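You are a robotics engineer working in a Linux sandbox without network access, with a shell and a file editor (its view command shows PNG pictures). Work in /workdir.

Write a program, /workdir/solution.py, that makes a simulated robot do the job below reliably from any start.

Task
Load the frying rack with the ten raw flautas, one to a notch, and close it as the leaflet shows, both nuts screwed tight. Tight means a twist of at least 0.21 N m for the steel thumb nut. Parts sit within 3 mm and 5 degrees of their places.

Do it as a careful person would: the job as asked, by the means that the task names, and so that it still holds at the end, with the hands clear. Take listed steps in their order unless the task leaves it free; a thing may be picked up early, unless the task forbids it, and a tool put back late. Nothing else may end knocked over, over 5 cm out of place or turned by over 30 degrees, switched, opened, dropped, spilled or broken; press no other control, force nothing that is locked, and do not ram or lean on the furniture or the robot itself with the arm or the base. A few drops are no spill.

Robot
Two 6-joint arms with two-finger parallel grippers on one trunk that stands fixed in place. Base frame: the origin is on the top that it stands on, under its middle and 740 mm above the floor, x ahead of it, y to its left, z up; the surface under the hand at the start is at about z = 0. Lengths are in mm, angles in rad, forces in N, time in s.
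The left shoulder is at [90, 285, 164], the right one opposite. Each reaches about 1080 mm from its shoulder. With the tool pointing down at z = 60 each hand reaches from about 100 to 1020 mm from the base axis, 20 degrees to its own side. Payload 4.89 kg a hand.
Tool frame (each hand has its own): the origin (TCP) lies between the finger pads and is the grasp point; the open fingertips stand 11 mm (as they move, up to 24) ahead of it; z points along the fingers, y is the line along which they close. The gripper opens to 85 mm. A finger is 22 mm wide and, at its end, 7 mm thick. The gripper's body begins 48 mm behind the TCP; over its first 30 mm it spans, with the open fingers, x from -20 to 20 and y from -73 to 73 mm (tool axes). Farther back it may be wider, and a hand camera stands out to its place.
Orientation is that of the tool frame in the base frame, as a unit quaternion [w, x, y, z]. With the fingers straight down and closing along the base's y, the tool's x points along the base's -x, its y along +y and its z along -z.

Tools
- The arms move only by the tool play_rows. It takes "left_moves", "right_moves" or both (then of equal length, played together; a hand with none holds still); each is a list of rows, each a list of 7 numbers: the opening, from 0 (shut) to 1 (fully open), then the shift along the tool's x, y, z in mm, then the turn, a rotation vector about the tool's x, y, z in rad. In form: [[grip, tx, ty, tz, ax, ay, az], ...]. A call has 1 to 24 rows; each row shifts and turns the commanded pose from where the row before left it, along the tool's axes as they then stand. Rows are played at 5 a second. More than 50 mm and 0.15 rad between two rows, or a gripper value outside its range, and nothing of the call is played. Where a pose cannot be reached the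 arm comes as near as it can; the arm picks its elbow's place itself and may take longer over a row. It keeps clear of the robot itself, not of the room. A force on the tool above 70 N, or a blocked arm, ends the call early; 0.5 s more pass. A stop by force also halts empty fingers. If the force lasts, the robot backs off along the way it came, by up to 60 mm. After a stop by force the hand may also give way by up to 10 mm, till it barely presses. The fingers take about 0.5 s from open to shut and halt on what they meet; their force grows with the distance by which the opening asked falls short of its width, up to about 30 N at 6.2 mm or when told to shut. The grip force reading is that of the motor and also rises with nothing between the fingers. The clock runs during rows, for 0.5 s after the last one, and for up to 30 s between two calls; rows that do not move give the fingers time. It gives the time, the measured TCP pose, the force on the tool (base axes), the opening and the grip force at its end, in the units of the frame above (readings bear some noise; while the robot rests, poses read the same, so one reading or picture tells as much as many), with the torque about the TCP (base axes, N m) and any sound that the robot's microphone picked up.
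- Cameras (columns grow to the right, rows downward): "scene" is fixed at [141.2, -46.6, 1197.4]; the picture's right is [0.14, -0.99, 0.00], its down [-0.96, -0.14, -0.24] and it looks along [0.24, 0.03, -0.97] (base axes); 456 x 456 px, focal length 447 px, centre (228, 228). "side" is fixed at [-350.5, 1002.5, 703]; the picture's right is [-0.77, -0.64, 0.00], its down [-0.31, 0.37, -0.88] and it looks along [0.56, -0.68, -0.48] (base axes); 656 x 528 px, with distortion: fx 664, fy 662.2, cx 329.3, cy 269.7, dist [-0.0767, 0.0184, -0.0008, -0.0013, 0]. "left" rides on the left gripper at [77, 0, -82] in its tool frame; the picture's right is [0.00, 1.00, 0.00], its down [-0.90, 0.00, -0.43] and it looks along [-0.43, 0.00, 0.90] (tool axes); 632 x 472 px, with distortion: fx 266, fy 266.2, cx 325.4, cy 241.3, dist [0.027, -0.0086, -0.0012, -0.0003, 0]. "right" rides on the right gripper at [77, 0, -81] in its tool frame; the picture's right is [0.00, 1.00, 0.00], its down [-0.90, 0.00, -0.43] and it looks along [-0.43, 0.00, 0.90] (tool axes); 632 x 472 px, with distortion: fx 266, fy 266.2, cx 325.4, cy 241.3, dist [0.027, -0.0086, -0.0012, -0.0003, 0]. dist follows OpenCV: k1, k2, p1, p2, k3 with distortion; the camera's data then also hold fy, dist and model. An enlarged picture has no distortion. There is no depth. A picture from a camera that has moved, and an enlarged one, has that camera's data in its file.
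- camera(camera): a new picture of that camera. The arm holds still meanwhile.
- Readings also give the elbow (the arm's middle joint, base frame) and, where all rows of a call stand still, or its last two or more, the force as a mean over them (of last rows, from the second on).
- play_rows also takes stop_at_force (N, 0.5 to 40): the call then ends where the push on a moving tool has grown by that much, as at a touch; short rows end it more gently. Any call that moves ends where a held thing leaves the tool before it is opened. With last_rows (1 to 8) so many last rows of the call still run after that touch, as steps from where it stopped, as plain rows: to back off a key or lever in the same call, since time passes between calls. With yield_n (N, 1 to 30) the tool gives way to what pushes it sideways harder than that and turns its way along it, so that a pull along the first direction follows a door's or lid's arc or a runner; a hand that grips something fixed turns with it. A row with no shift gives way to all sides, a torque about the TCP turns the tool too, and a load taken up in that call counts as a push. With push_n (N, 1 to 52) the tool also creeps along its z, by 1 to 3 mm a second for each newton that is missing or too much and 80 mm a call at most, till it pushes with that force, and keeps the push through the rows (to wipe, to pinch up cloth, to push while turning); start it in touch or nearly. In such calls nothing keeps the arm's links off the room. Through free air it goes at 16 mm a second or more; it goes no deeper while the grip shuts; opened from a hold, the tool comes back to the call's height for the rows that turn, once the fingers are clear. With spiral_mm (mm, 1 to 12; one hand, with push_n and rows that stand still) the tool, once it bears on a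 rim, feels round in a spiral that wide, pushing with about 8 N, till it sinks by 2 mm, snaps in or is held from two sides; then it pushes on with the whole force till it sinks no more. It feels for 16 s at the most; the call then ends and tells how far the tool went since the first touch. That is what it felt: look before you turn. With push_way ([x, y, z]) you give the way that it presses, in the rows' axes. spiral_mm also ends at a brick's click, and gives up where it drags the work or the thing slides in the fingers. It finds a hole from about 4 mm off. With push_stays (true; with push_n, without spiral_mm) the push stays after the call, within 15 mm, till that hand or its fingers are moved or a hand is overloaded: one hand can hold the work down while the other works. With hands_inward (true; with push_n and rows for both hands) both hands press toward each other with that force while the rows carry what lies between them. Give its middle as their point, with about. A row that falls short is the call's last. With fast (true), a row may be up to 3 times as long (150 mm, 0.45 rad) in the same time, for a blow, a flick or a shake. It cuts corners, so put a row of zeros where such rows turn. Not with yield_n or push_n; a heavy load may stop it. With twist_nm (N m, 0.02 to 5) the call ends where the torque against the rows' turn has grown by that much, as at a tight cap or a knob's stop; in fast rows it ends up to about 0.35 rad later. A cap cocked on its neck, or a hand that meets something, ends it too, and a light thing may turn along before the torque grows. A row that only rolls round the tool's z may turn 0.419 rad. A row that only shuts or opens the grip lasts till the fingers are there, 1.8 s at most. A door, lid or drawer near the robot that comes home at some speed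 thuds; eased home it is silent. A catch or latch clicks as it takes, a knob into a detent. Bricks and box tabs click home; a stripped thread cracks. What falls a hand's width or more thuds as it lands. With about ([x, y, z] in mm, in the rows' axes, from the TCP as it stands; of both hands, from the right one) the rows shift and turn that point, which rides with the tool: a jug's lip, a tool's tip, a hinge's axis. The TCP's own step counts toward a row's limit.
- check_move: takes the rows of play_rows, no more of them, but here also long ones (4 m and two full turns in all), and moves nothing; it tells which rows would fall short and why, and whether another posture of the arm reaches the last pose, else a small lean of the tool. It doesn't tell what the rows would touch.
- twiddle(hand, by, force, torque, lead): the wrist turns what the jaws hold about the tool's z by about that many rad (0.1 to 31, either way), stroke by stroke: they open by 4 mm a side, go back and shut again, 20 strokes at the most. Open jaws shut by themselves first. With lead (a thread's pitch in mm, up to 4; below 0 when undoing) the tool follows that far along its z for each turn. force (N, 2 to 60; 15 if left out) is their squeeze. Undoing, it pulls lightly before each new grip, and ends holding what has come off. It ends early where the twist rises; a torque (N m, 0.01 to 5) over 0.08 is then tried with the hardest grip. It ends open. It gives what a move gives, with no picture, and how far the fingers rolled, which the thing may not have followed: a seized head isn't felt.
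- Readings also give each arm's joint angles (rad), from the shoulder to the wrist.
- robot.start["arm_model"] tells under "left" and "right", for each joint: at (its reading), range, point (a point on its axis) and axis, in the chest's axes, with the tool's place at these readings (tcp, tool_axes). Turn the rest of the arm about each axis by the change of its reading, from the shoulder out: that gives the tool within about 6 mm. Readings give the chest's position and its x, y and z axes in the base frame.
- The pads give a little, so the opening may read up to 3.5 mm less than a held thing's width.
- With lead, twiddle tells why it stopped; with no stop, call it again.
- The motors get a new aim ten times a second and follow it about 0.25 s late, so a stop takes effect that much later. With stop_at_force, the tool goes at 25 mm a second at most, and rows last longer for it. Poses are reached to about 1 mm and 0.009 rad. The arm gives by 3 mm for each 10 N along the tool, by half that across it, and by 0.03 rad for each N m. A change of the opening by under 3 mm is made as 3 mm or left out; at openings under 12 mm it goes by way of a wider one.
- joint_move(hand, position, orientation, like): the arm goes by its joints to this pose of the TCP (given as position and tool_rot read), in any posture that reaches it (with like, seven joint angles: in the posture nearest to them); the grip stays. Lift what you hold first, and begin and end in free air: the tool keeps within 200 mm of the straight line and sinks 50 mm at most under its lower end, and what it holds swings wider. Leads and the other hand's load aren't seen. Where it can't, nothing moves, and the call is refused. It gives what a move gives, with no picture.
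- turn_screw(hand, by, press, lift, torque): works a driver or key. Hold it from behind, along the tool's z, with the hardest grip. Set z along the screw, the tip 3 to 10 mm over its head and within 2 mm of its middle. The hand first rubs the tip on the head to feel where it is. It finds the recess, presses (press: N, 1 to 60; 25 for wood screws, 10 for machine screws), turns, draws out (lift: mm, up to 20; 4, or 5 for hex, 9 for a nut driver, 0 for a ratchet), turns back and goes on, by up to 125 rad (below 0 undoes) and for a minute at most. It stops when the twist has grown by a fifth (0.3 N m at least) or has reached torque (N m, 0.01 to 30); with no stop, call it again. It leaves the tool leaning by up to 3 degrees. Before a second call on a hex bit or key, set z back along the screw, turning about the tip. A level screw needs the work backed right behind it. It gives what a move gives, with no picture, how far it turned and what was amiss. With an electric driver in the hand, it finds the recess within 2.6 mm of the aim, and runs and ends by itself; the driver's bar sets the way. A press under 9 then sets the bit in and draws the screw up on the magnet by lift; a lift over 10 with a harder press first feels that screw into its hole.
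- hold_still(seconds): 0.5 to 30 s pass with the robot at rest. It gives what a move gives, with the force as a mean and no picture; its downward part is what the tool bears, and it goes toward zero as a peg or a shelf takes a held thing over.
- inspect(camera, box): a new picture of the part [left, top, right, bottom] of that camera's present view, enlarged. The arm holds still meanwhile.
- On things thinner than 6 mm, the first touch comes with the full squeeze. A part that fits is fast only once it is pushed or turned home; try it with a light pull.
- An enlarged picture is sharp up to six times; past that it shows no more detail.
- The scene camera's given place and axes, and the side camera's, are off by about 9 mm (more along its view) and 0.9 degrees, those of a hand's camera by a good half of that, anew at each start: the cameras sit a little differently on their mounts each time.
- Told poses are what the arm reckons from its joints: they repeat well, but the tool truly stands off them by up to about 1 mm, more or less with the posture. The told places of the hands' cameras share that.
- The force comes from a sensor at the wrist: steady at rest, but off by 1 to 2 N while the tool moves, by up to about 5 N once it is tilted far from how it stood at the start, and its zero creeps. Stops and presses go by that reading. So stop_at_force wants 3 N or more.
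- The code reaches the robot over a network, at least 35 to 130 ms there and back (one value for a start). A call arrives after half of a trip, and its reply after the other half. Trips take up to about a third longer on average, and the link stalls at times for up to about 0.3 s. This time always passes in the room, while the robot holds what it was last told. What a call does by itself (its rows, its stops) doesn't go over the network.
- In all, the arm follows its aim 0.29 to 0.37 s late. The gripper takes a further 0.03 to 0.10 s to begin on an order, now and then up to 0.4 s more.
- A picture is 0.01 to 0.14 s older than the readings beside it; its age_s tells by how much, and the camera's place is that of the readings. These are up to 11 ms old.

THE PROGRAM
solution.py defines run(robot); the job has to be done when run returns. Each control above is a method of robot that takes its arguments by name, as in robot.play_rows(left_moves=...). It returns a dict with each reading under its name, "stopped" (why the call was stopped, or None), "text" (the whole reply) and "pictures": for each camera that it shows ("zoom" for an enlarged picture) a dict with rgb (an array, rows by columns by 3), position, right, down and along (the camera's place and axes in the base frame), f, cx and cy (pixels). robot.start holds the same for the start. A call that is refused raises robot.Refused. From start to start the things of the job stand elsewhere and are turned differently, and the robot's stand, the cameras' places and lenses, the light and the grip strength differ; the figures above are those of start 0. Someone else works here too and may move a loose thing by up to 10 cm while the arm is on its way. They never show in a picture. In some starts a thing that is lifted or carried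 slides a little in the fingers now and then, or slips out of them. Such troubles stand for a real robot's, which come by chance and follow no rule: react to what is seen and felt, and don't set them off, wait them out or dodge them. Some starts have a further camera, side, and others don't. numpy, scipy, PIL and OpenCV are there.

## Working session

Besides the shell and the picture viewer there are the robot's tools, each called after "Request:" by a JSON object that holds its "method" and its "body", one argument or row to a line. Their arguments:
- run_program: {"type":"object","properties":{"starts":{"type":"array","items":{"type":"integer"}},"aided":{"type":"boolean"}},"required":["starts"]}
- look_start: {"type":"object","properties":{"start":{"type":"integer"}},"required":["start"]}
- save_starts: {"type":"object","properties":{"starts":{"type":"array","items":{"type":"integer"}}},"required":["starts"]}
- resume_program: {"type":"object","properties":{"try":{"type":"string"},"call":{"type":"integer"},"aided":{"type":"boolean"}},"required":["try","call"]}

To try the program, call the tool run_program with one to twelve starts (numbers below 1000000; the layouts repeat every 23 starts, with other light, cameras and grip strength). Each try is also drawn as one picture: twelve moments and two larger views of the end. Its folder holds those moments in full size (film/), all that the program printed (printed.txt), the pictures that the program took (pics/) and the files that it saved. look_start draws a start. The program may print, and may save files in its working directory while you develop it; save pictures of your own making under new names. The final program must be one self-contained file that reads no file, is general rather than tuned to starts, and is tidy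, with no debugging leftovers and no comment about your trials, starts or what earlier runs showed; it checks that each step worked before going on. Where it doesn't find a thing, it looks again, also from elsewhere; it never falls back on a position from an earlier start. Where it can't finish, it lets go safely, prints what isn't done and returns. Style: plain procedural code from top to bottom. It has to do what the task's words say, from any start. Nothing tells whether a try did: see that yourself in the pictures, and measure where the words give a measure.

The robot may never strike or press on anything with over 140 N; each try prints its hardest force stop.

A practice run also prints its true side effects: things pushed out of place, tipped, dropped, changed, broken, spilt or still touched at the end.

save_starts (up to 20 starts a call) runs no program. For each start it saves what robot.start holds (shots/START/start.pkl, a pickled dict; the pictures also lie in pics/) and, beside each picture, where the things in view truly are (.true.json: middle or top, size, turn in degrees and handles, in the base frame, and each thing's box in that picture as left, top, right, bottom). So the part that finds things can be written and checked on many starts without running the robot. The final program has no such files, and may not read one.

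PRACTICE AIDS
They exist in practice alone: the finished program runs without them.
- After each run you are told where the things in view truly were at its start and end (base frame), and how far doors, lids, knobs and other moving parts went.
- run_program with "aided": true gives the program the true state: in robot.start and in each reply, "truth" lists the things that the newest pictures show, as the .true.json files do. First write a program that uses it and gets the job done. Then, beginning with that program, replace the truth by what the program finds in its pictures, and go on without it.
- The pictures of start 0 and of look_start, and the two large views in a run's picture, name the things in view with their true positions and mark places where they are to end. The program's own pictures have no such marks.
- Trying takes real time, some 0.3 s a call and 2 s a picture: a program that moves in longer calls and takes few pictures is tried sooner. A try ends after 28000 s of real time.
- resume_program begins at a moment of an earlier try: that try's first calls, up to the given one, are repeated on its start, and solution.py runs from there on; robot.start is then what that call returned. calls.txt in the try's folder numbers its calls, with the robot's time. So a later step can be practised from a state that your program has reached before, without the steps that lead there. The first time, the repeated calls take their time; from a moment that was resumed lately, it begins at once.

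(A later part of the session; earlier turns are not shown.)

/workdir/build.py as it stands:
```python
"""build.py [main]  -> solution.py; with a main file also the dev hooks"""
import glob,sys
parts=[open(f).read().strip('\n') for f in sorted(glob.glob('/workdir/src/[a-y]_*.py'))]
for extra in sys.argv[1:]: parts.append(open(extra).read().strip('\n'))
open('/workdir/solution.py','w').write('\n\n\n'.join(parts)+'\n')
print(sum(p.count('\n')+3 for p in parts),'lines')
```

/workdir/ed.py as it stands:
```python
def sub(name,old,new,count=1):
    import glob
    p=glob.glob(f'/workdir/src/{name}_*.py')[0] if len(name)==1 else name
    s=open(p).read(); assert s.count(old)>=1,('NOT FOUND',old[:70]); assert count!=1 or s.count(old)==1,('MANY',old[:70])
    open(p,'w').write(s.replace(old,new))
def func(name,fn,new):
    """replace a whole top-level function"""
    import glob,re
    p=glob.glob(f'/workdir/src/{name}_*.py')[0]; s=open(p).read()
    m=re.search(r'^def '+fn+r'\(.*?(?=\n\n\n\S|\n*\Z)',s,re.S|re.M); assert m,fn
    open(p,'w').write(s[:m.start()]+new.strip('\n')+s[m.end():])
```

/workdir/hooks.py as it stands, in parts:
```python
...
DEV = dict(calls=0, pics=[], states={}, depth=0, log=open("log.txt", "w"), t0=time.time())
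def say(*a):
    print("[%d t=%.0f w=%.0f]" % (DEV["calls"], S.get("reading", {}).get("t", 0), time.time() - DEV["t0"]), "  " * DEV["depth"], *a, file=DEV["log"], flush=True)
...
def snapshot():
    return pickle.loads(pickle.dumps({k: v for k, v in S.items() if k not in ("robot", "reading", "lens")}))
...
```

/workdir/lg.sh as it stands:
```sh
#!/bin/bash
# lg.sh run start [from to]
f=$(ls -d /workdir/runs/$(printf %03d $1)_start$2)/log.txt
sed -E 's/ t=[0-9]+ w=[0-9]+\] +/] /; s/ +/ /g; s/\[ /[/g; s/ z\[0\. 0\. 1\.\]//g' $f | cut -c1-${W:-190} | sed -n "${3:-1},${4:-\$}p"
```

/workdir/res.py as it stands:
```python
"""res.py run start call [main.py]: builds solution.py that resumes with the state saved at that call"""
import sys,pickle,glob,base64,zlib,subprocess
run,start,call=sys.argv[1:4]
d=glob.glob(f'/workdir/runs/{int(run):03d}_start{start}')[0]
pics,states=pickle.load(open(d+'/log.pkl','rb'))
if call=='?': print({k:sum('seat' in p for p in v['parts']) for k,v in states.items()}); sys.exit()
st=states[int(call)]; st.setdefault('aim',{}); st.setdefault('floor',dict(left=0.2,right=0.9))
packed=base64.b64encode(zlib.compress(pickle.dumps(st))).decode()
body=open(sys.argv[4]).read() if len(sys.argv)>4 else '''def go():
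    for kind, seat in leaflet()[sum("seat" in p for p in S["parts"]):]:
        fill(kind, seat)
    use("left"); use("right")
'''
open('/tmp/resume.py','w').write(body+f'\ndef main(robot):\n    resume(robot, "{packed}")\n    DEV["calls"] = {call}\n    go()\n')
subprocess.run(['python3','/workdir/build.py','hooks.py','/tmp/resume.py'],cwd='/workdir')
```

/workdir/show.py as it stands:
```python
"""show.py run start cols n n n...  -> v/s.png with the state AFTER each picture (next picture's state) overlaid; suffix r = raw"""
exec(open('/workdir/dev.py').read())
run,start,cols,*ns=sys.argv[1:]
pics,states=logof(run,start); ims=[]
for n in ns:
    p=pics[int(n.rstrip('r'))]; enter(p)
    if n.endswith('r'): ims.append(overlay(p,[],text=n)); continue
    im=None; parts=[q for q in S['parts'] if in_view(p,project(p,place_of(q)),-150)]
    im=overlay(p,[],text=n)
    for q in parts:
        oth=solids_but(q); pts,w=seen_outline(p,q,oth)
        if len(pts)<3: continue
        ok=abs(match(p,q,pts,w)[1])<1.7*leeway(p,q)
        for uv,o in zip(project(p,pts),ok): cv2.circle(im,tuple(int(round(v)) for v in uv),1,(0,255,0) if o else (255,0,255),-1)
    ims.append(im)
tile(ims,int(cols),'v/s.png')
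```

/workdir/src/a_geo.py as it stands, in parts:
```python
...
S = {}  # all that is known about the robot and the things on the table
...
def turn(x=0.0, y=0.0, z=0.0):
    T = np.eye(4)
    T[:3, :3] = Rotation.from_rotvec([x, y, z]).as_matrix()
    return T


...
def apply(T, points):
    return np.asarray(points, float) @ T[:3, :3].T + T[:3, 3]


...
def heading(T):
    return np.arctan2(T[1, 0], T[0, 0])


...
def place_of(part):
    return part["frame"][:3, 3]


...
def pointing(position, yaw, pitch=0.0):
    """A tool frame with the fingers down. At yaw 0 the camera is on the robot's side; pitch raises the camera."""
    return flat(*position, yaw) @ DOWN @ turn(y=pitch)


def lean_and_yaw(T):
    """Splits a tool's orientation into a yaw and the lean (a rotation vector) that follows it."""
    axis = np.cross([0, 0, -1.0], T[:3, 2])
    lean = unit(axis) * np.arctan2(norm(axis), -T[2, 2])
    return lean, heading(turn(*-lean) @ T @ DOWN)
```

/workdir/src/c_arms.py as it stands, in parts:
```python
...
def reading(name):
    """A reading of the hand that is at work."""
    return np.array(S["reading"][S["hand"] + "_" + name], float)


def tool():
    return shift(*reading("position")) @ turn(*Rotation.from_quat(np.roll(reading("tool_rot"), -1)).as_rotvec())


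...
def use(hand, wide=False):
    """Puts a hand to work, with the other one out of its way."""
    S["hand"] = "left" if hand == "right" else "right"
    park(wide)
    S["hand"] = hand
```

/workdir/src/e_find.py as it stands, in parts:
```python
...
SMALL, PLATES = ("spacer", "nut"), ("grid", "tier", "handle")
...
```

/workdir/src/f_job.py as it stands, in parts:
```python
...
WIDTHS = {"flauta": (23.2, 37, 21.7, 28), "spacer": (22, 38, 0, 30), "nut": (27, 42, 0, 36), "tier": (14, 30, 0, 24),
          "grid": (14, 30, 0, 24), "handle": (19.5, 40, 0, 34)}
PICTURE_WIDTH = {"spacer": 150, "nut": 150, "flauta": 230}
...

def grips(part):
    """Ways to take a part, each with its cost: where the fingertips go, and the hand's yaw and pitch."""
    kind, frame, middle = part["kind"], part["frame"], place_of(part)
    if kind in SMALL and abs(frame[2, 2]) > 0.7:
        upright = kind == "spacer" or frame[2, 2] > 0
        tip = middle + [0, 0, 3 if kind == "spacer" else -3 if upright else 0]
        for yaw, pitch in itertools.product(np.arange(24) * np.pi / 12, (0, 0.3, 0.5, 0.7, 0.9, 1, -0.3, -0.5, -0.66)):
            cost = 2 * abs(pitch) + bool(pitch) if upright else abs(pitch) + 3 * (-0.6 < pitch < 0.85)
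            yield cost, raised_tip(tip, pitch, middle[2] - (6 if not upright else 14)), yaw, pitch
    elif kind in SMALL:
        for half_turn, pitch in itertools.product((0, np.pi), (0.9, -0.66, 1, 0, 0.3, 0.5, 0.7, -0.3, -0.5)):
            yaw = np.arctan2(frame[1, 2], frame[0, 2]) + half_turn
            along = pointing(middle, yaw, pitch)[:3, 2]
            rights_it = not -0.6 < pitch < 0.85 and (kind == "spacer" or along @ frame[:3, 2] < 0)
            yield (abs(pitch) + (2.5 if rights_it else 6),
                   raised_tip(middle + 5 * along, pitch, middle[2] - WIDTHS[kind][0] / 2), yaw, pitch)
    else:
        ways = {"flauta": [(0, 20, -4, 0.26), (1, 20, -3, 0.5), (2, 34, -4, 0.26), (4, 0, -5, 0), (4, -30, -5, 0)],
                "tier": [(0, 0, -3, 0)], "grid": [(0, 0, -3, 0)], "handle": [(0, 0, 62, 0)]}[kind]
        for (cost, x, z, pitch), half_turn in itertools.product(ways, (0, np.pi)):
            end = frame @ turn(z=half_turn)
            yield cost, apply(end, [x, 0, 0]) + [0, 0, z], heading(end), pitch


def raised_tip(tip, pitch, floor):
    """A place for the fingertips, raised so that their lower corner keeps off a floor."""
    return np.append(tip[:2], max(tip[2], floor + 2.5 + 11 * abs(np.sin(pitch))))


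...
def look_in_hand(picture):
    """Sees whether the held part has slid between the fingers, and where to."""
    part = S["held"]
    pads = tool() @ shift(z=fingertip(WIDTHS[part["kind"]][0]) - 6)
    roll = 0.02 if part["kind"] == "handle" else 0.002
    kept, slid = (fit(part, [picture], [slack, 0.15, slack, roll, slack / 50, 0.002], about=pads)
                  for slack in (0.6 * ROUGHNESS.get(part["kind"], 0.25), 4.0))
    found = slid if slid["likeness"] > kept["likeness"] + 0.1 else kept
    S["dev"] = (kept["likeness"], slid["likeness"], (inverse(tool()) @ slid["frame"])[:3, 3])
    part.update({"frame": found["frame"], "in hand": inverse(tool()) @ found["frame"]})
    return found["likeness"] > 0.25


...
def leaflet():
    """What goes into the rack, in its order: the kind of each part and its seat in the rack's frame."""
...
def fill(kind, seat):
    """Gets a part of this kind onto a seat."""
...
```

View /workdir/runs/015_start0/film.png

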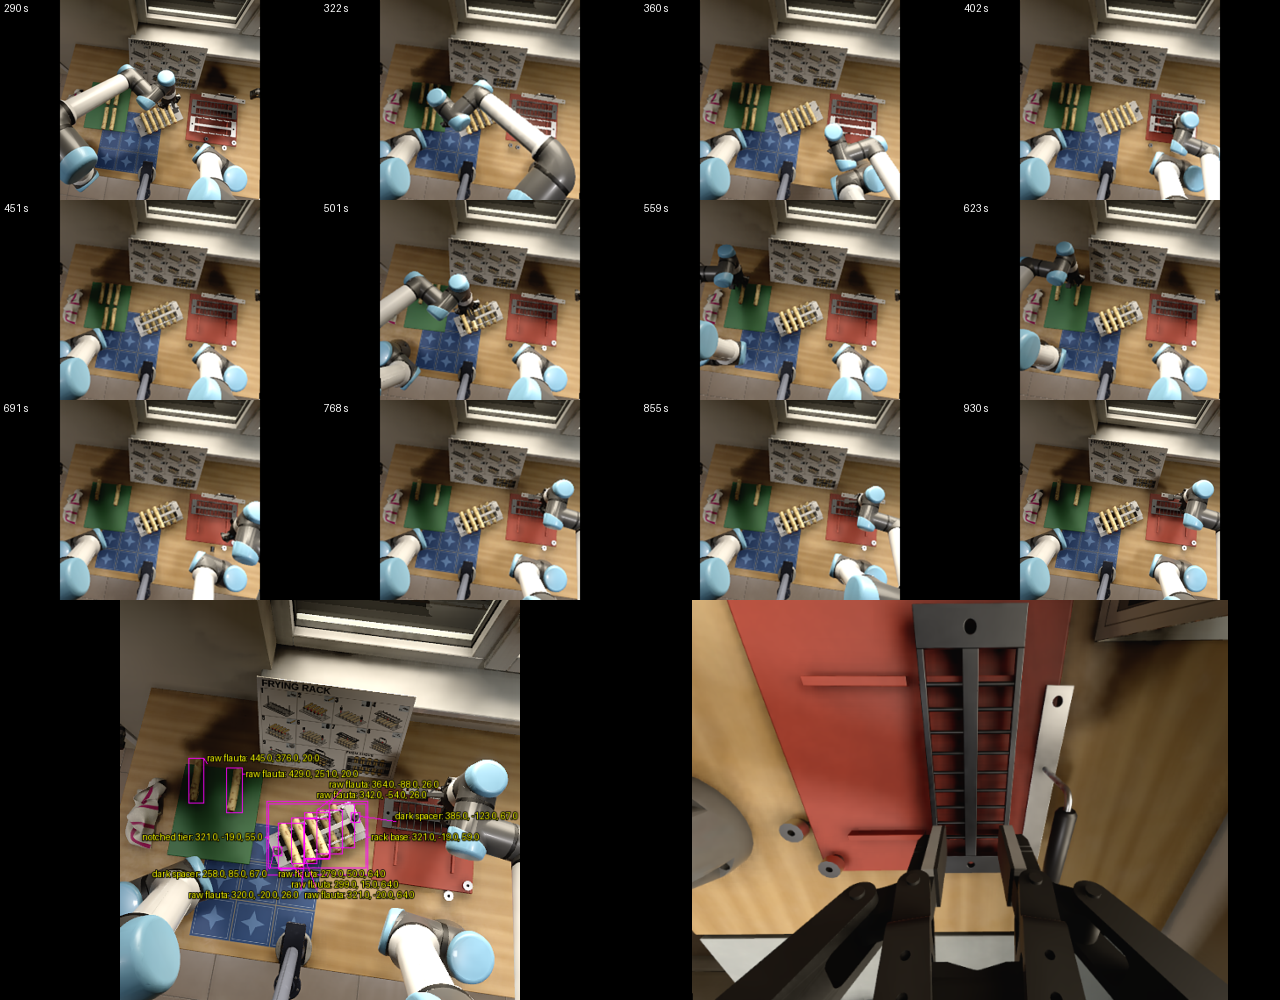

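```bash
cd /workdir; ./lg.sh 15 0 1 75
```

```text
[445] forget spacer[186.4 -356.5 15.8] yaw-2.3 z[1. -0.04 0. ] L0.71
[445] forget nut[239. -473.4 22.1] yaw-0.0 L0.80
[445] forget nut[202.6 -420.6 21.7] yaw0.0 L0.69
[445] forget tray[324.8 -345.6 0.9] yaw0.1 z[-0. -0. 1.] L0.70
[446] travel -> T[430. 480. 330.] yaw0.00 lean[0. -0.]
[448] travel -> T[370.3 -329.7 349.4] yaw0.27 lean[-0.07 0.24]
[449] look_at -> pic0 [324.84 -345.55 0. ]
[449] candidates -> tray 0: [363. -345. 2.]0.79 [363. -345. 2.]0.79 [358. -345. 3.]0.55
[451] travel -> T[235.5 -363. 299.4] yaw0.30 lean[-0.07 0.24]
[452] look_at -> pic1 [190. -380. 0.]
[452] candidates -> spacer 0: [186. -357. 9.]0.86
[452] candidates -> nut 0: [202. -422. 14.]0.83 [238. -473. 23.]0.70
[452] ==== FILL spacer [122. 0. 66.5]
[453] choose_grip -> right [spacer[185.9 -356.6 9.3] yaw-2.1 z[1. -0.04 0. ] L0.86, T[200.6 -357.2 24.2] yaw-0.04 lean[0.03 0.9 ]]
[454] travel -> T[302.4 -361. 105. ] yaw-0.04 lean[0.03 0.9 ]
[455] set_opening -> 38 None at [301.9 -361.7 105.4] F[0. -1.8 -0.2] w38.3 g0.0
[456] refit -> True [pic2] spacer[185. -356.5 9. ] yaw-2.3 z[1. -0.04 0. ] L0.86
[457] feel -> False at [235.1 -359.3 51.2] F[0.5 -1.6 0.1] w38.3 g0.1 err[0.19 -0.72 -0.71]
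[458] refit -> True [pic2, pic3] spacer[186. -356.6 10.5] yaw-2.3 z[1. -0.04 0. ] L0.79
[459] feel -> False at [232.1 -358.7 50.3] F[0.7 -2.1 -0.5] w38.3 g0.0 err[0.04 -0.25 0.07]
[460] feel -> False at [200.7 -357.3 25.3] F[0.5 -2. -0.2] w38.3 g0.0 err[-0.05 -0.11 -0.06]
[461] set_opening -> 0 None at [200.8 -357.3 25.4] F[0.5 -2.2 -0.2] w20.5 g29.8
[463] choose_seat -> [F[122. 0. 66.5], 2]
[463] put_in F[122. 0. 66.5] 2
[465] travel -> T[379.1 -135.7 187.7] yaw1.08 lean[0.59 -0.32]
[466] follow_rack -> pic4 base[321.5 -19.8 0.8] yaw-58. L0.66
[466] look_in_hand -> True pic4 [-2.44 0.03 20.98] rot[-621. 0. -784.] kept 0.66 slid 0.66 [-2.52 0.04 21.08]
[467] feel -> False at [378.1 -137.7 178.5] F[-0.5 -0.1 1.3] w20.5 g29.6 err[-0.07 -0.71 0.78]
[468] feel -> False at [378.1 -137. 156. ] F[-0.8 0.7 1. ] w20.5 g29.9 err[-0.07 -0.01 0.28]
[469] follow_rack -> pic5 base[321.2 -19.6 0.6] yaw-58. L0.77
[469] look_in_hand -> True pic5 [-2.44 0.03 21.01] rot[-621. 0. -784.] kept 0.76 slid 0.77 [-2.59 0.03 21.17]
[472] settle -> [0.28 0.16 -0.05] [6. 4. 1.]
[473] feel -> False at [378.1 -136.6 139.7] F[-1. 0.1 1.5] w20.5 g29.5 err[-0.06 0.05 0.16]
[474] feel -> False at [378.3 -136.4 86. ] F[-0.8 0.4 1. ] w20.5 g30.0 err[0.14 0.25 -0.04]
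[475] set_opening -> 30 None at [378.3 -136.4 86. ] F[-0.7 0.5 1.7] w29.7 g0.2
[477] follow_rack -> pic6 base[321.6 -19.6 0.6] yaw-58. L0.70
[477] check (0.8160589463049963, array([0.77, -0.14, -0.65]))
[477] ==== FILL grid [0. 0. 81.5]
[478] choose_grip -> right [grid[421.1 -345.5 19.3] yaw90.1 z[-0. -0. 1.] L0.84, T[421.1 -345.5 40.3] yaw-1.57 lean[-0. -0.]]
[480] travel -> T[421.1 -345.5 170.3] yaw-1.57 lean[-0. -0.]
[481] set_opening -> 30 None at [421.4 -345.1 170.6] F[-0.5 -0.2 0.4] w29.7 g0.0
[482] refit -> True [pic7] grid[420.4 -345.3 19.9] yaw90.1 z[-0. -0. 1.] L0.74
[483] feel -> False at [420.7 -345.5 85.6] F[-0.2 -0.6 0.5] w29.7 g0.0 err[0.26 -0.21 -0.34]
[484] refit -> True [pic7, pic8] grid[420.5 -345.3 19.9] yaw90.1 z[-0. -0. 1.] L0.74
[485] feel -> False at [420.7 -344.4 80.6] F[0. -0.4 0.2] w29.7 g0.1 err[0.21 0.87 -0.33]
[486] STOP stopped in row 11 (right hand): the force on the tool changed by as much as was asked; the commanded pose now lies on the row's line, as far along as the tool got [421. -344.7 49.
[486] feel -> True at [421. -344.7 49.7] F[0.4 -0.4 1.1] w29.7 g0.1 err[0.51 0.57 8.77]
[486] back_off
[488] choose_grip -> right [grid[420.5 -345.3 19.9] yaw90.1 z[-0. -0. 1.] L0.74, T[420.5 -345.3 40.9] yaw-1.57 lean[-0. -0.]]
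[489] travel -> T[420.5 -345.3 170.9] yaw-1.57 lean[-0. -0.]
[490] set_opening -> 30 None at [420.9 -345.6 170.9] F[-0.1 -0.4 0.3] w29.7 g0.0
[491] refit -> True [pic9] grid[420.6 -345.3 19.9] yaw90.1 z[-0. -0. 1.] L0.73
[492] feel -> False at [421. -345.6 85.9] F[-0.1 -0.7 1. ] w29.7 g0.1 err[0.38 -0.31 -0.01]
[493] refit -> True [pic9, pic10] grid[420.6 -345.1 20. ] yaw90.1 z[-0. -0. 1.] L0.73
[494] feel -> False at [420. -344.8 81.3] F[0. 0.2 0.9] w29.7 g0.0 err[-0.64 0.35 0.26]
[495] STOP stopped in row 11 (right hand): the force on the tool changed by as much as was asked; the commanded pose now lies on the row's line, as far along as the tool got [420.2 -344.8 49
[495] feel -> True at [420.2 -344.8 49.7] F[0.2 -0.2 0.8] w29.7 g0.0 err[-0.44 0.35 8.66]
[495] back_off
[497] choose_grip -> right [grid[420.6 -345.1 20. ] yaw90.1 z[-0. -0. 1.] L0.73, T[420.6 -345.1 41. ] yaw-1.57 lean[-0. -0.]]
[498] travel -> T[420.6 -345.1 171. ] yaw-1.57 lean[-0. -0.]
[499] set_opening -> 30 None at [420.6 -345. 170.6] F[-0.6 -0.4 0.2] w29.7 g0.0
[500] refit -> True [pic11] grid[420.5 -345.2 19.8] yaw90.1 z[-0. -0. 1.] L0.73
[501] feel -> False at [420.6 -345.2 86.3] F[-0.1 -0.4 0.5] w29.7 g0.0 err[0.08 -0.03 0.48]
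[502] refit -> True [pic11, pic12] grid[420.5 -345.1 19.8] yaw90.2 z[-0. -0. 1.] L0.73
[503] feel -> False at [421.2 -345.3 81.3] F[0.1 -0.6 0.8] w29.7 g0.1 err[0.72 -0.18 0.45]
[504] STOP stopped in row 11 (right hand): the force on the tool changed by as much as was asked; the commanded pose now lies on the row's line, as far along as the tool got [420.6 -345.3 49
[504] feel -> True at [420.6 -345.3 49.7] F[0.1 -0.3 1.1] w29.7 g0.2 err[0.12 -0.18 8.85]
[504] back_off
[506] choose_grip -> right [grid[420.5 -345.1 19.8] yaw90.2 z[-0. -0. 1.] L0.73, T[420.5 -345.1 40.8] yaw-1.57 lean[-0. -0.]]
[507] travel -> T[420.5 -345.1 170.8] yaw-1.57 lean[-0. -0.]
[508] set_opening -> 30 None at [421.1 -345.5 170.2] F[-0.1 -0.4 0. ] w29.7 g0.0
[509] refit -> True [pic13] grid[420.6 -345.2 19.7] yaw90.1 z[-0. -0. 1.] L0.73
[510] feel -> False at [420. -344.9 85.8] F[-0.2 -0.6 0.2] w29.7 g0.1 err[-0.64 0.28 0.11]
[511] refit -> True [pic13, pic14] grid[420.6 -345.1 19.9] yaw90.1 z[-0. -0. 1.] L0.72
[512] feel -> False at [420.4 -345. 81. ] F[-0.4 -0.2 0.6] w29.7 g0.0 err[-0.2 0.08 0.12]
```

```bash
cd /workdir; ./lg.sh 14 0 | grep -n -A22 "FILL tier" | cut -c1-150 | grep -E "feel|set_open"
python3 - <<'EOF'
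from ed import *
sub('f','"grid": (14, 30, 0, 24)','"grid": (44.4, 54, 0, 52)')
func('f','grips','''
def grips(part):
    """Ways to take a part, each with its cost: where the fingertips go, and the hand's yaw and pitch."""
    kind, frame, middle = part["kind"], part["frame"], place_of(part)
    if kind in SMALL and abs(frame[2, 2]) > 0.7:
        upright = kind == "spacer" or frame[2, 2] > 0
        tip = middle + [0, 0, 3 if kind == "spacer" else -3 if upright else 0]
        for yaw, pitch in itertools.product(np.arange(24) * np.pi / 12, (0, 0.3, 0.5, 0.7, 0.9, 1, -0.3, -0.5, -0.66)):
            cost = 2 * abs(pitch) + bool(pitch) if upright else abs(pitch) + 3 * (-0.6 < pitch < 0.85)
            yield cost, raised_tip(tip, pitch, middle[2] - (6 if not upright else 14)), yaw, pitch
    elif kind in SMALL:
        for half_turn, pitch in itertools.product((0, np.pi), (0.9, -0.66, 1, 0, 0.3, 0.5, 0.7, -0.3, -0.5)):
            yaw = np.arctan2(frame[1, 2], frame[0, 2]) + half_turn
            along = pointing(middle, yaw, pitch)[:3, 2]
            rights_it = not -0.6 < pitch < 0.85 and (kind == "spacer" or along @ frame[:3, 2] < 0)
            yield (abs(pitch) + (2.5 if rights_it else 6),
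                   raised_tip(middle + 5 * along, pitch, middle[2] - WIDTHS[kind][0] / 2), yaw, pitch)
    else:
        ways = {"flauta": [(0, 20, -4, 0.26), (1, 20, -3, 0.5), (2, 34, -4, 0.26), (4, 0, -5, 0), (4, -30, -5, 0)],
                "tier": [(0, 0, -3, 0), (3, 0, 1.5, 0)], "handle": [(0, 0, 62, 0)],
                "grid": [(cost, x, z, 0) for cost, z in ((0, -3), (3, 1.2)) for x in (-22.5, 22.5)]}[kind]
        for (cost, x, z, pitch), half_turn in itertools.product(ways, (0, np.pi)):
            end = frame @ turn(z=half_turn + (np.pi / 2 if kind == "grid" else 0))
            yield cost, apply(end, [x, 0, 0]) + [0, 0, z], heading(end), pitch
''')
sub('f','roll = 0.02 if part["kind"] == "handle" else 0.002','roll = 0.02 if part["kind"] in ("handle", "grid") else 0.002')
EOF
cat > /tmp/g1.py <<'EOF'
def go():
    for kind, seat in leaflet()[sum("seat" in p for p in S["parts"]):-2]:
        fill(kind, seat)
    DEV["states"][DEV["calls"]] = snapshot()
    use("left"); use("right")
EOF
python3 res.py 15 0 477 /tmp/g1.py
```

```text
70-[264] set_opening -> 30 None at [315.4 -345.4 171.5] F[-0.2 -0.3 0.4] w29.7 g0.1
72-[266] feel -> False at [315.5 -345.8 86. ] F[-0.3 0. 0.4] w29.7 g0.1 err[-0.06 -0.68 -0.33]
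74-[268] feel -> False at [315.5 -344.7 81.6] F[0.4 -0.5 0.7] w29.7 g0.2 err[0.34 0.3 0.37]
75-[269] feel -> False at [315.4 -345.3 41.3] F[0.1 -0.6 0.8] w29.7 g0.0 err[0.05 -0.21 0.07]
76-[270] set_opening -> 0 None at [315.2 -345.3 41.3] F[-0.9 -0.9 1.5] w14.0 g29.7
82-[276] feel -> False at [321.6 -19.7 169.8] F[-0.1 -0.6 -3.2] w14.0 g29.9 err[-0.28 -0.46 0.67]
83-[277] feel -> False at [322. -19.6 148.2] F[-0.7 -0.1 -2.8] w14.0 g29.2 err[0.12 -0.36 1.07]
1384 lines
```

Request:
{"method": "resume_program", "body": {
  "try": "015_start0",
  "call": 477
}}

```text
start 0: the program ran to its end; ended at 870 s after 86 calls; force stops 0; side effects: none; picture: runs/016_start0/film.png
truly, at the start (base frame, mm): rack base middle [321.0, -19.0, 59.0], turned 122.0 degrees; raw flauta middle [276.0, 389.0, 20.0], turned -89.0 degrees; raw flauta middle [277.0, 342.0, 20.0], turned -89.0 degrees; raw flauta middle [278.0, 295.0, 20.0], turned -89.0 degrees; raw flauta middle [279.0, 248.0, 20.0], turned -89.0 degrees; raw flauta middle [280.0, 201.0, 20.0], turned -89.0 degrees; dark spacer middle [184.0, -269.0, 15.0], turned -94.0 degrees; dark spacer middle [190.0, -226.0, 15.0], turned -153.0 degrees; raw flauta middle [426.0, 392.0, 20.0], turned -89.0 degrees; raw flauta middle [427.0, 345.0, 20.0], turned -89.0 degrees; raw flauta middle [428.0, 298.0, 20.0], turned -89.0 degrees; raw flauta middle [429.0, 251.0, 20.0], turned -89.0 degrees; raw flauta middle [430.0, 204.0, 20.0], turned -89.0 degrees; dark spacer middle [238.0, -311.0, 23.0], turned -90.0 degrees; dark spacer middle [186.0, -356.0, 10.0], turned -92.0 degrees; notched tier middle [315.0, -345.0, 31.0], turned -90.0 degrees
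truly, at the end (base frame, mm): rack base middle [321.0, -19.0, 59.0], turned 121.0 degrees; raw flauta middle [280.0, 50.0, 26.0], turned -58.0 degrees; raw flauta middle [342.0, -54.0, 26.0], turned -58.0 degrees; raw flauta middle [279.0, 50.0, 64.0], turned -58.0 degrees; raw flauta middle [299.0, 15.0, 64.0], turned -59.0 degrees; raw flauta middle [301.0, 16.0, 26.0], turned -59.0 degrees; dark spacer middle [385.0, -123.0, 29.0], turned -143.0 degrees; raw flauta middle [364.0, -88.0, 26.0], turned -58.0 degrees; raw flauta middle [445.0, 376.0, 20.0], turned 93.0 degrees; raw flauta middle [321.0, -20.0, 64.0], turned -59.0 degrees; raw flauta middle [429.0, 251.0, 20.0], turned -89.0 degrees; raw flauta middle [320.0, -20.0, 26.0], turned -58.0 degrees; dark spacer middle [257.0, 85.0, 29.0], turned -42.0 degrees; dark spacer middle [385.0, -123.0, 67.0], turned -6.0 degrees; notched tier middle [321.0, -19.0, 55.0], turned 121.0 degrees; cover grid middle [321.0, -20.0, 86.0], turned -59.0 degrees
Trying again: the grid didn't go all the way down
Trying again: the grid didn't go all the way down
Trying again: the handle isn't where it was
```

```bash
cd /workdir; ./lg.sh 16 0 | grep -v END | cut -c1-170
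```

```text
[477] ==== FILL grid [0. 0. 81.5]
[478] choose_grip -> right [grid[421.1 -345.5 19.3] yaw90.1 z[-0. -0. 1.] L0.84, T[398.6 -345.5 37.2] yaw0.00 lean[0. -0.]]
[479] travel -> T[398.6 -345.5 167.2] yaw0.00 lean[0. -0.]
[480] set_opening -> 54 None at [398.4 -345.4 167.1] F[-0.1 -0.5 0.2] w53.7 g0.0
[481] refit -> True [pic0] grid[420.6 -345.5 19.9] yaw90.2 z[-0. -0. 1.] L0.73
[482] feel -> False at [398.4 -345.4 82. ] F[0.3 -0.6 0.2] w53.7 g0.1 err[0.29 0.13 -0.79]
[483] refit -> True [pic0, pic1] grid[420.5 -345.4 20.1] yaw90.2 z[-0. -0. 1.] L0.71
[484] feel -> False at [397.7 -345.6 77.9] F[0.3 -0.3 0.5] w53.7 g0.1 err[-0.33 -0.13 -0.11]
[485] feel -> False at [398. -345.5 38.3] F[-0.2 -0.1 1. ] w53.7 g0.1 err[-0.03 -0.03 0.29]
[486] set_opening -> 0 None at [397.8 -345.5 38.3] F[-1.4 0. 0.9] w44.8 g29.1
[488] choose_seat -> [F[0. 0. 81.5], 0]
[488] put_in F[0. 0. 81.5] 0
[489] travel -> T[302.2 -31.5 175.8] yaw0.55 lean[-0. 0.]
[490] follow_rack -> pic2 base[321.2 -19.4 1. ] yaw-58. L0.69
[490] look_in_hand -> True pic2 [-22.6 0.02 18.05] rot[4. 1. -1000.] kept 0.72 slid 0.72 [-22.41 0.02 17.89]
[491] feel -> False at [301.8 -31.7 166.4] F[0.1 -0.5 -2.6] w44.8 g29.6 err[-0.22 -0.47 0.23]
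[492] feel -> False at [301.7 -31.7 143.6] F[-0.5 -0.4 -2.6] w44.8 g29.7 err[-0.32 -0.47 -0.57]
[493] follow_rack -> pic3 base[321.2 -19.3 1.1] yaw-58. L0.64
[493] look_in_hand -> True pic3 [-22.52 -0.01 17.96] rot[4. 2. -1000.] kept 0.71 slid 0.71 [-22.36 0.01 17.85]
[494] settle -> [0.21 -0.28 0.07] [-0. -3. -3.]
[495] feel -> False at [302.1 -30.8 128.3] F[-0.4 -0.3 -2.6] w44.8 g29.5 err[-0.03 0.35 0.13]
[496] feel -> False at [302.2 -30.7 106. ] F[-0.2 -0.2 -0.4] w44.8 g29.0 err[0.07 0.45 1.33]
[497] STOP stopped in row 4 (right hand): the force on the tool changed by as much as was asked; the commanded pose now lies on the row's line, as far along as the tool g
[497] feel -> True at [302.2 -30.6 103.8] F[-0.1 0.3 -2.1] w44.8 g29.4 err[0.07 0.55 6.13]
[497] put_in raised Setback the grid didn't go all the way down
[497] back_off
[499] choose_seat -> [F[0. 0. 81.5], 0]
[499] put_in F[0. 0. 81.5] 0
[500] travel -> T[302.1 -31.2 176.2] yaw0.55 lean[-0. 0.01]
[501] follow_rack -> pic4 base[321.4 -19.4 1.2] yaw-58. L0.68
[501] look_in_hand -> True pic4 [-22.53 0.08 17.66] rot[8. -15. -1000.] kept 0.72 slid 0.73 [-22.53 0.09 17.48]
[502] feel -> False at [302.3 -30.5 165.8] F[0.1 -0.4 -2.4] w44.8 g29.5 err[0.06 0.51 -0.23]
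[503] feel -> False at [302.4 -31.4 143.9] F[-0.1 -0.7 -2.5] w44.8 g29.6 err[0.16 -0.39 -0.13]
[504] follow_rack -> pic5 base[321.2 -19.2 1.1] yaw-58. L0.65
[504] look_in_hand -> True pic5 [-22.5 0.13 17.57] rot[10. -16. -1000.] kept 0.71 slid 0.71 [-22.5 0.14 17.52]
[507] settle -> [-0.47 0. 0.49] [-2. 1. 8.]
[508] feel -> False at [302.3 -30.6 128. ] F[0.4 -0.1 -2.5] w44.8 g29.8 err[0.2 0.24 0.11]
[509] STOP stopped in row 6 (right hand): the force on the tool changed by as much as was asked; the commanded pose now lies on the row's line, as far along as the tool g
[509] feel -> True at [302.2 -31.2 107.3] F[0. -0.3 -2.9] w44.8 g29.4 err[0.1 -0.36 2.91]
[509] put_in raised Setback the grid didn't go all the way down
[509] back_off
[511] choose_seat -> [F[0. 0. 81.5], 0]
[511] put_in F[0. 0. 81.5] 0
[512] travel -> T[302.1 -30.8 175.9] yaw0.55 lean[-0.02 -0. ]
[513] follow_rack -> pic6 base[321. -19.5 1.2] yaw-58. L0.67
[513] look_in_hand -> True pic6 [-22.66 0.22 17.52] rot[9. -14. -1000.] kept 0.71 slid 0.71 [-22.7 0.22 17.56]
[514] feel -> False at [301.6 -31.7 166. ] F[0.3 -0.3 -2.8] w44.8 g29.3 err[-0.24 -0.49 0.13]
[515] feel -> False at [301.9 -31.6 144.4] F[-0.6 -0.2 -2.3] w44.8 g29.3 err[0.06 -0.39 0.53]
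[516] follow_rack -> pic7 base[321.5 -19.2 1.2] yaw-58. L0.65
[516] look_in_hand -> True pic7 [-22.67 0.21 17.52] rot[8. -15. -1000.] kept 0.71 slid 0.71 [-22.63 0.21 17.53]
[519] settle -> [-0.27 -0.69 0.02] [-0. -1. 1.]
[520] feel -> False at [302.2 -31.6 128. ] F[-0.2 0. -2.8] w44.8 g29.6 err[-0.01 -0.64 0.09]
[521] feel -> False at [302.1 -31.4 104.4] F[0.3 0.1 -2.8] w44.8 g29.8 err[-0.11 -0.44 -0.01]
[522] STOP stopped in row 6 (right hand): the force on the tool changed by as much as was asked; the commanded pose now lies on the row's line, as far along as the tool g
[522] feel -> True at [302. -31.2 101.9] F[-0.5 0. -2.6] w44.8 g29.9 err[-0.21 -0.24 4.49]
[523] set_opening -> 52 None at [302.2 -31.2 101.9] F[0.1 -0.3 0.6] w52.1 g0.0
[525] follow_rack -> pic8 base[321.6 -20.2 0.7] yaw-58. L0.63
[525] check (0.6948338174837909, array([-0.24, -0.03, -0.16]))
[525] ==== FILL handle [0. 0. 89.5]
[526] choose_grip -> right [handle[501.1 -400.3 7.5] yaw88.1 z[-0.01 -0. 1. ] L0.67, T[501.1 -400.3 93.5] yaw-1.60 lean[-0. 0.]]
[527] travel -> T[501.1 -400.3 223.5] yaw-1.60 lean[-0. 0.]
[528] set_opening -> 40 None at [502.5 -400.3 221.8] F[-0.3 0. -0.2] w40.0 g0.1
[529] refit -> True [pic9] handle[500.9 -397.9 12.1] yaw88.1 z[-0.01 -0. 1. ] L0.56
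[530] feel -> False at [500.8 -399. 143.1] F[-0.3 -1. 0.2] w40.0 g0.1 err[-0.1 -1.09 0. ]
[531] refit -> False [pic9, pic10] handle[500.9 -397.9 12.1] yaw88.1 z[-0.01 -0. 1. ] L0.56
[531] forget handle[500.9 -397.9 12.1] yaw88.1 z[-0.01 -0. 1. ] L0.56
[531] back_off
[534] travel -> T[527.8 -392.5 349.4] yaw0.05 lean[-0.01 0.25]
[535] look_at -> pic11 [480. -397.91 0. ]
[535] candidates -> handle 8: [500. -401. 7.]0.68
[536] choose_grip -> right [handle[500.2 -400.6 7.2] yaw88.1 L0.68, T[500.2 -400.6 93.2] yaw-1.60 lean[-0. 0.]]
[537] travel -> T[500.2 -400.6 223.2] yaw-1.60 lean[-0. 0.]
[538] set_opening -> 40 None at [500. -401.4 223.6] F[0.3 -0.1 0.3] w40.0 g0.2
[539] refit -> True [pic12] handle[499.8 -401. 7.2] yaw88.1 L0.50
[540] feel -> False at [500.1 -401.4 138.9] F[-0.2 0. 0.6] w40.0 g0.1 err[0.3 -0.38 0.68]
[541] refit -> True [pic12, pic13] handle[499.7 -401.9 6.1] yaw88.1 L0.42
[542] feel -> False at [499.7 -402. 132.4] F[-0.3 -0.5 0.6] w40.0 g0.1 err[-0.02 -0.12 0.32]
[543] feel -> False at [499.9 -401.9 92.9] F[-0.4 -0.5 0.3] w40.0 g0.2 err[0.18 -0.02 0.82]
[544] set_opening -> 0 None at [500. -401.8 93. ] F[-0.6 0.3 0.8] w17.6 g29.9
[546] choose_seat -> [F[0. 0. 89.5], 0]
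[546] put_in F[0. 0. 89.5] 0
[549] travel -> T[321.4 -19.8 244.7] yaw2.12 lean[0. 0.]
[550] follow_rack -> pic14 base[321.3 -20.1 0.7] yaw-58. L0.59
[550] look_in_hand -> True pic14 [1.58 -0.16 84.05] rot[-1. 3. -1000.] kept 0.41 slid 0.54 [1.58 -0.16 84.05]
[551] feel -> False at [320.2 -18.8 231. ] F[-0.2 0.1 -3.2] w17.6 g30.2 err[-0.42 0.06 -0.73]
[552] feel -> False at [320.4 -18.9 208.6] F[-0.1 -0.1 -2.3] w17.6 g30.2 err[-0.22 -0.04 -1.13]
[553] follow_rack -> pic15 base[321.7 -19.7 0.9] yaw-58. L0.60
[553] look_in_hand -> True pic15 [1.59 -0.08 84.05] rot[-1. 1. -1000.] kept 0.41 slid 0.41 [0.24 -0.1 79.94]
[556] settle -> [-0.69 0.05 -0.19] [-8. -3. -6.]
[557] feel -> False at [321.4 -17.7 194.2] F[0.2 -0.3 -2.8] w17.6 g29.8 err[0.4 0.76 0.29]
[558] feel -> False at [320.8 -18.5 178.4] F[-0.9 0.5 -2.8] w17.6 g30.0 err[-0.2 -0.04 -0.01]
[559] STOP stopped in row 4 (right hand): the force on the tool changed by as much as was asked; the commanded pose now lies on the row's line, as far along as the tool g
[559] feel -> True at [320.7 -18.6 177.4] F[-0.3 -0.2 -2.4] w17.6 g29.8 err[-0.3 -0.14 5.99]
[560] set_opening -> 34 None at [320.7 -18.6 177.4] F[-0.6 0. 0.4] w34.0 g0.0
[562] follow_rack -> pic16 base[321.6 -20. 0.8] yaw-58. L0.61
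[562] check (0.5122484544240451, array([-0.02, 0.1 , 0.01]))
[563] travel -> T[430. -480. 330.] yaw0.00 lean[0. -0.]
```

View /workdir/runs/016_start0/film.png

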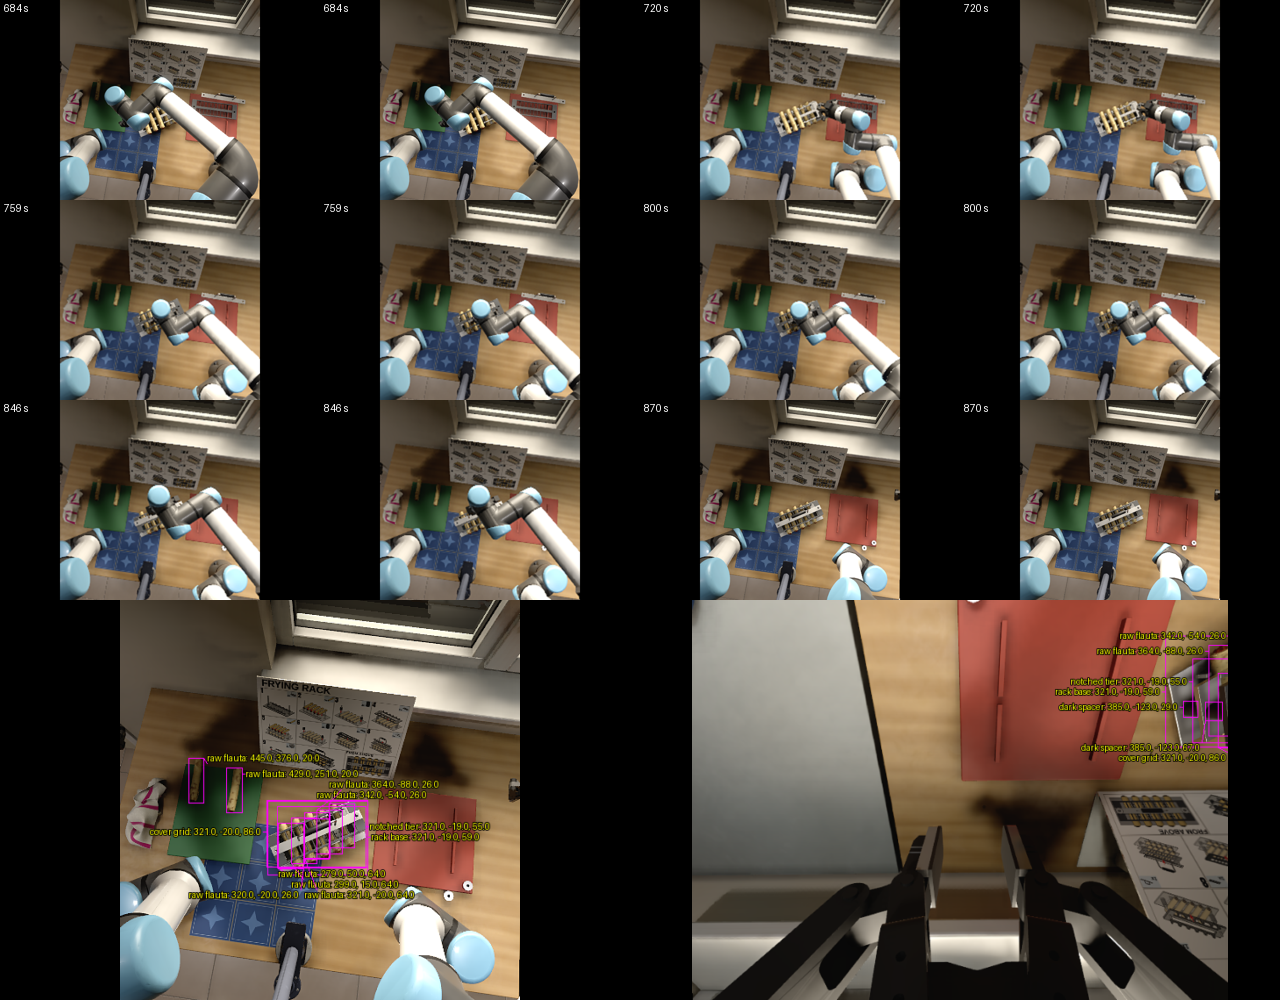

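```bash
cd /workdir; python3 res.py 16 0 '?'; python3 show.py 16 0 3 9 10 13 14 15 16
cat > /tmp/g1.py <<'EOF'
def screw_on(seat):
    say("before", tool()[:3,3], S["held"]["frame"][:3,3])
    for i in range(14):
        reply = call("twiddle", hand=S["hand"], by=12.5, force=15, torque=0.3, lead=1.25)
        say(tool()[:3,3], lean_and_yaw(tool()), reading("force"), reading("width"), list(reply))
        if reply["stopped"]:
            break
def go():
    for kind, seat in leaflet()[-2:-1]:
        fill(kind, seat)
    DEV["states"][DEV["calls"]] = snapshot()
    use("left"); use("right")
EOF
python3 res.py 16 0 562 /tmp/g1.py
```

```text
{477: 15, 525: 16, 562: 17, 563: 17}
1391 lines
```

View /workdir/v/s.png

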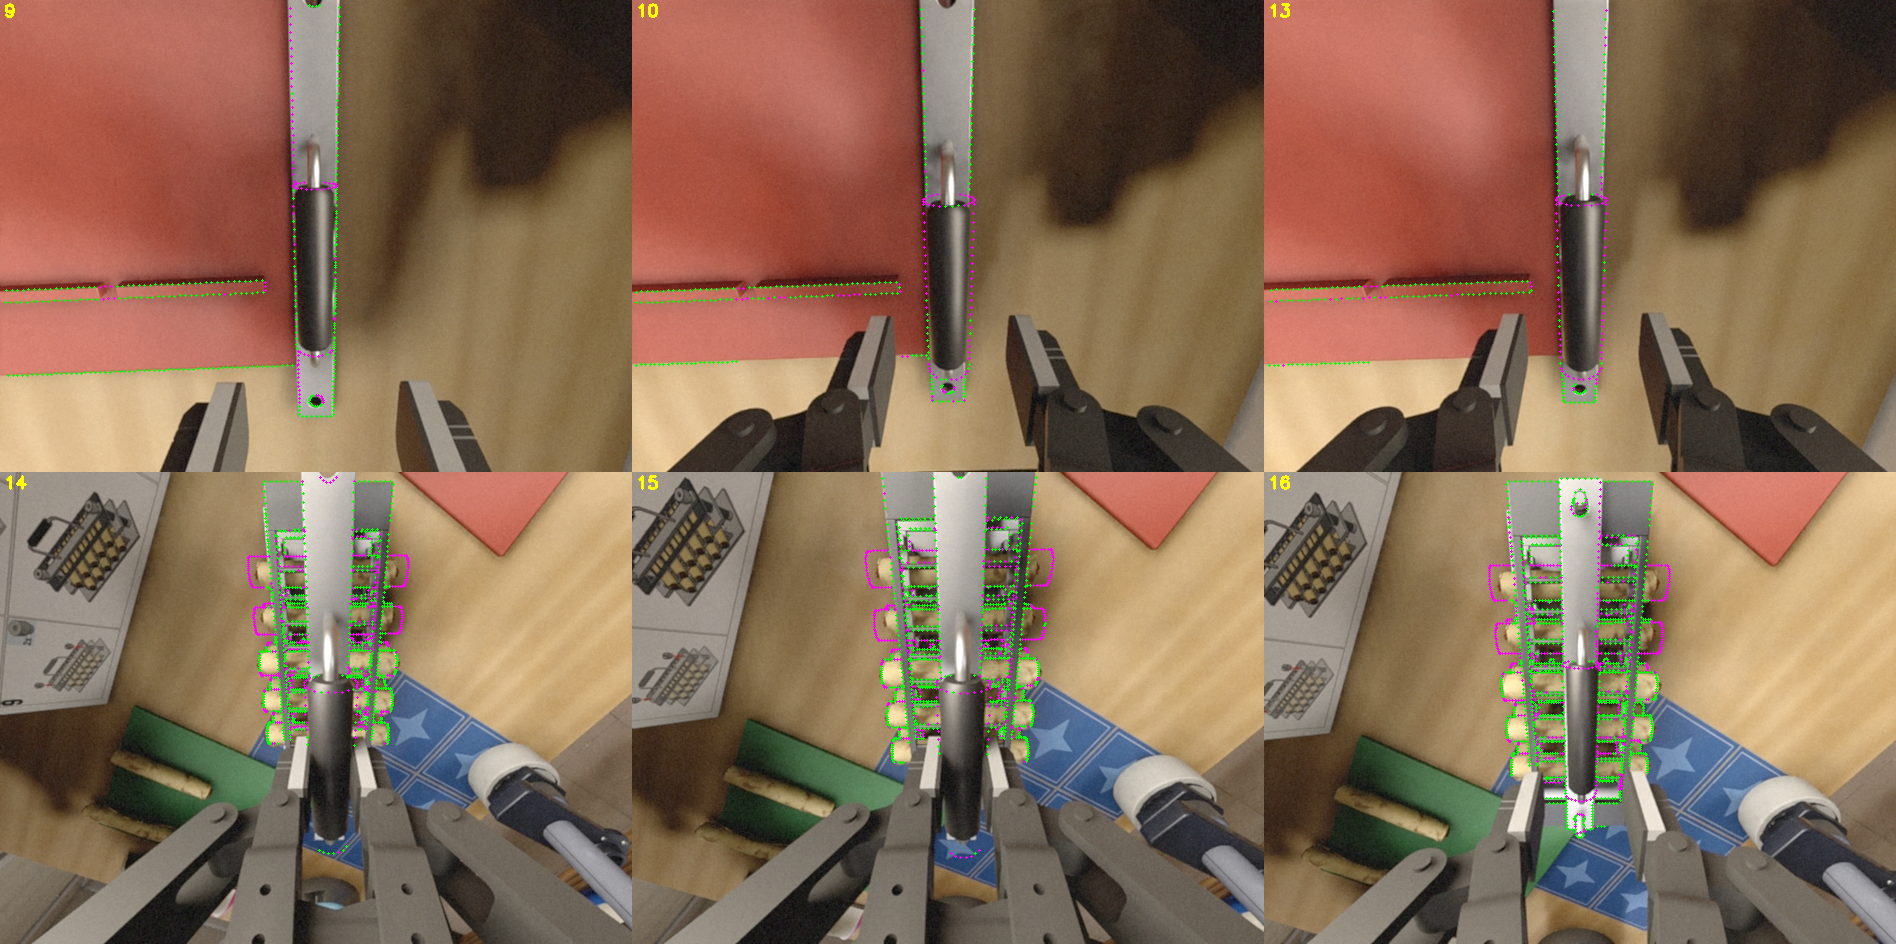

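Request:
{"method": "resume_program", "body": {
  "try": "016_start0",
  "call": 562
}}

```text
start 0: the program ran to its end; ended at 956 s after 44 calls; force stops 0; side effects: none; picture: runs/017_start0/film.png
truly, at the start (base frame, mm): rack base middle [321.0, -19.0, 59.0], turned 122.0 degrees; raw flauta middle [276.0, 389.0, 20.0], turned -89.0 degrees; raw flauta middle [277.0, 342.0, 20.0], turned -89.0 degrees; raw flauta middle [278.0, 295.0, 20.0], turned -89.0 degrees; raw flauta middle [279.0, 248.0, 20.0], turned -89.0 degrees; raw flauta middle [280.0, 201.0, 20.0], turned -89.0 degrees; dark spacer middle [184.0, -269.0, 15.0], turned -94.0 degrees; dark spacer middle [190.0, -226.0, 15.0], turned -153.0 degrees; raw flauta middle [426.0, 392.0, 20.0], turned -89.0 degrees; raw flauta middle [427.0, 345.0, 20.0], turned -89.0 degrees; raw flauta middle [428.0, 298.0, 20.0], turned -89.0 degrees; raw flauta middle [429.0, 251.0, 20.0], turned -89.0 degrees; raw flauta middle [430.0, 204.0, 20.0], turned -89.0 degrees; dark spacer middle [238.0, -311.0, 23.0], turned -90.0 degrees; dark spacer middle [186.0, -356.0, 10.0], turned -92.0 degrees; notched tier middle [315.0, -345.0, 31.0], turned -90.0 degrees
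truly, at the end (base frame, mm): rack base middle [321.0, -19.0, 59.0], turned 121.0 degrees; raw flauta middle [280.0, 50.0, 26.0], turned -58.0 degrees; raw flauta middle [342.0, -54.0, 26.0], turned -58.0 degrees; raw flauta middle [279.0, 50.0, 64.0], turned -58.0 degrees; raw flauta middle [299.0, 15.0, 64.0], turned -58.0 degrees; raw flauta middle [301.0, 16.0, 26.0], turned -59.0 degrees; dark spacer middle [385.0, -123.0, 29.0], turned -143.0 degrees; raw flauta middle [364.0, -88.0, 26.0], turned -58.0 degrees; raw flauta middle [445.0, 376.0, 20.0], turned 93.0 degrees; raw flauta middle [321.0, -20.0, 64.0], turned -59.0 degrees; raw flauta middle [429.0, 251.0, 20.0], turned -89.0 degrees; raw flauta middle [320.0, -20.0, 26.0], turned -58.0 degrees; dark spacer middle [385.0, -123.0, 67.0], turned -6.0 degrees; notched tier middle [321.0, -19.0, 55.0], turned 121.0 degrees; cover grid middle [321.0, -20.0, 86.0], turned -59.0 degrees; rack handle middle [322.0, -20.0, 132.0], turned -59.0 degrees
```

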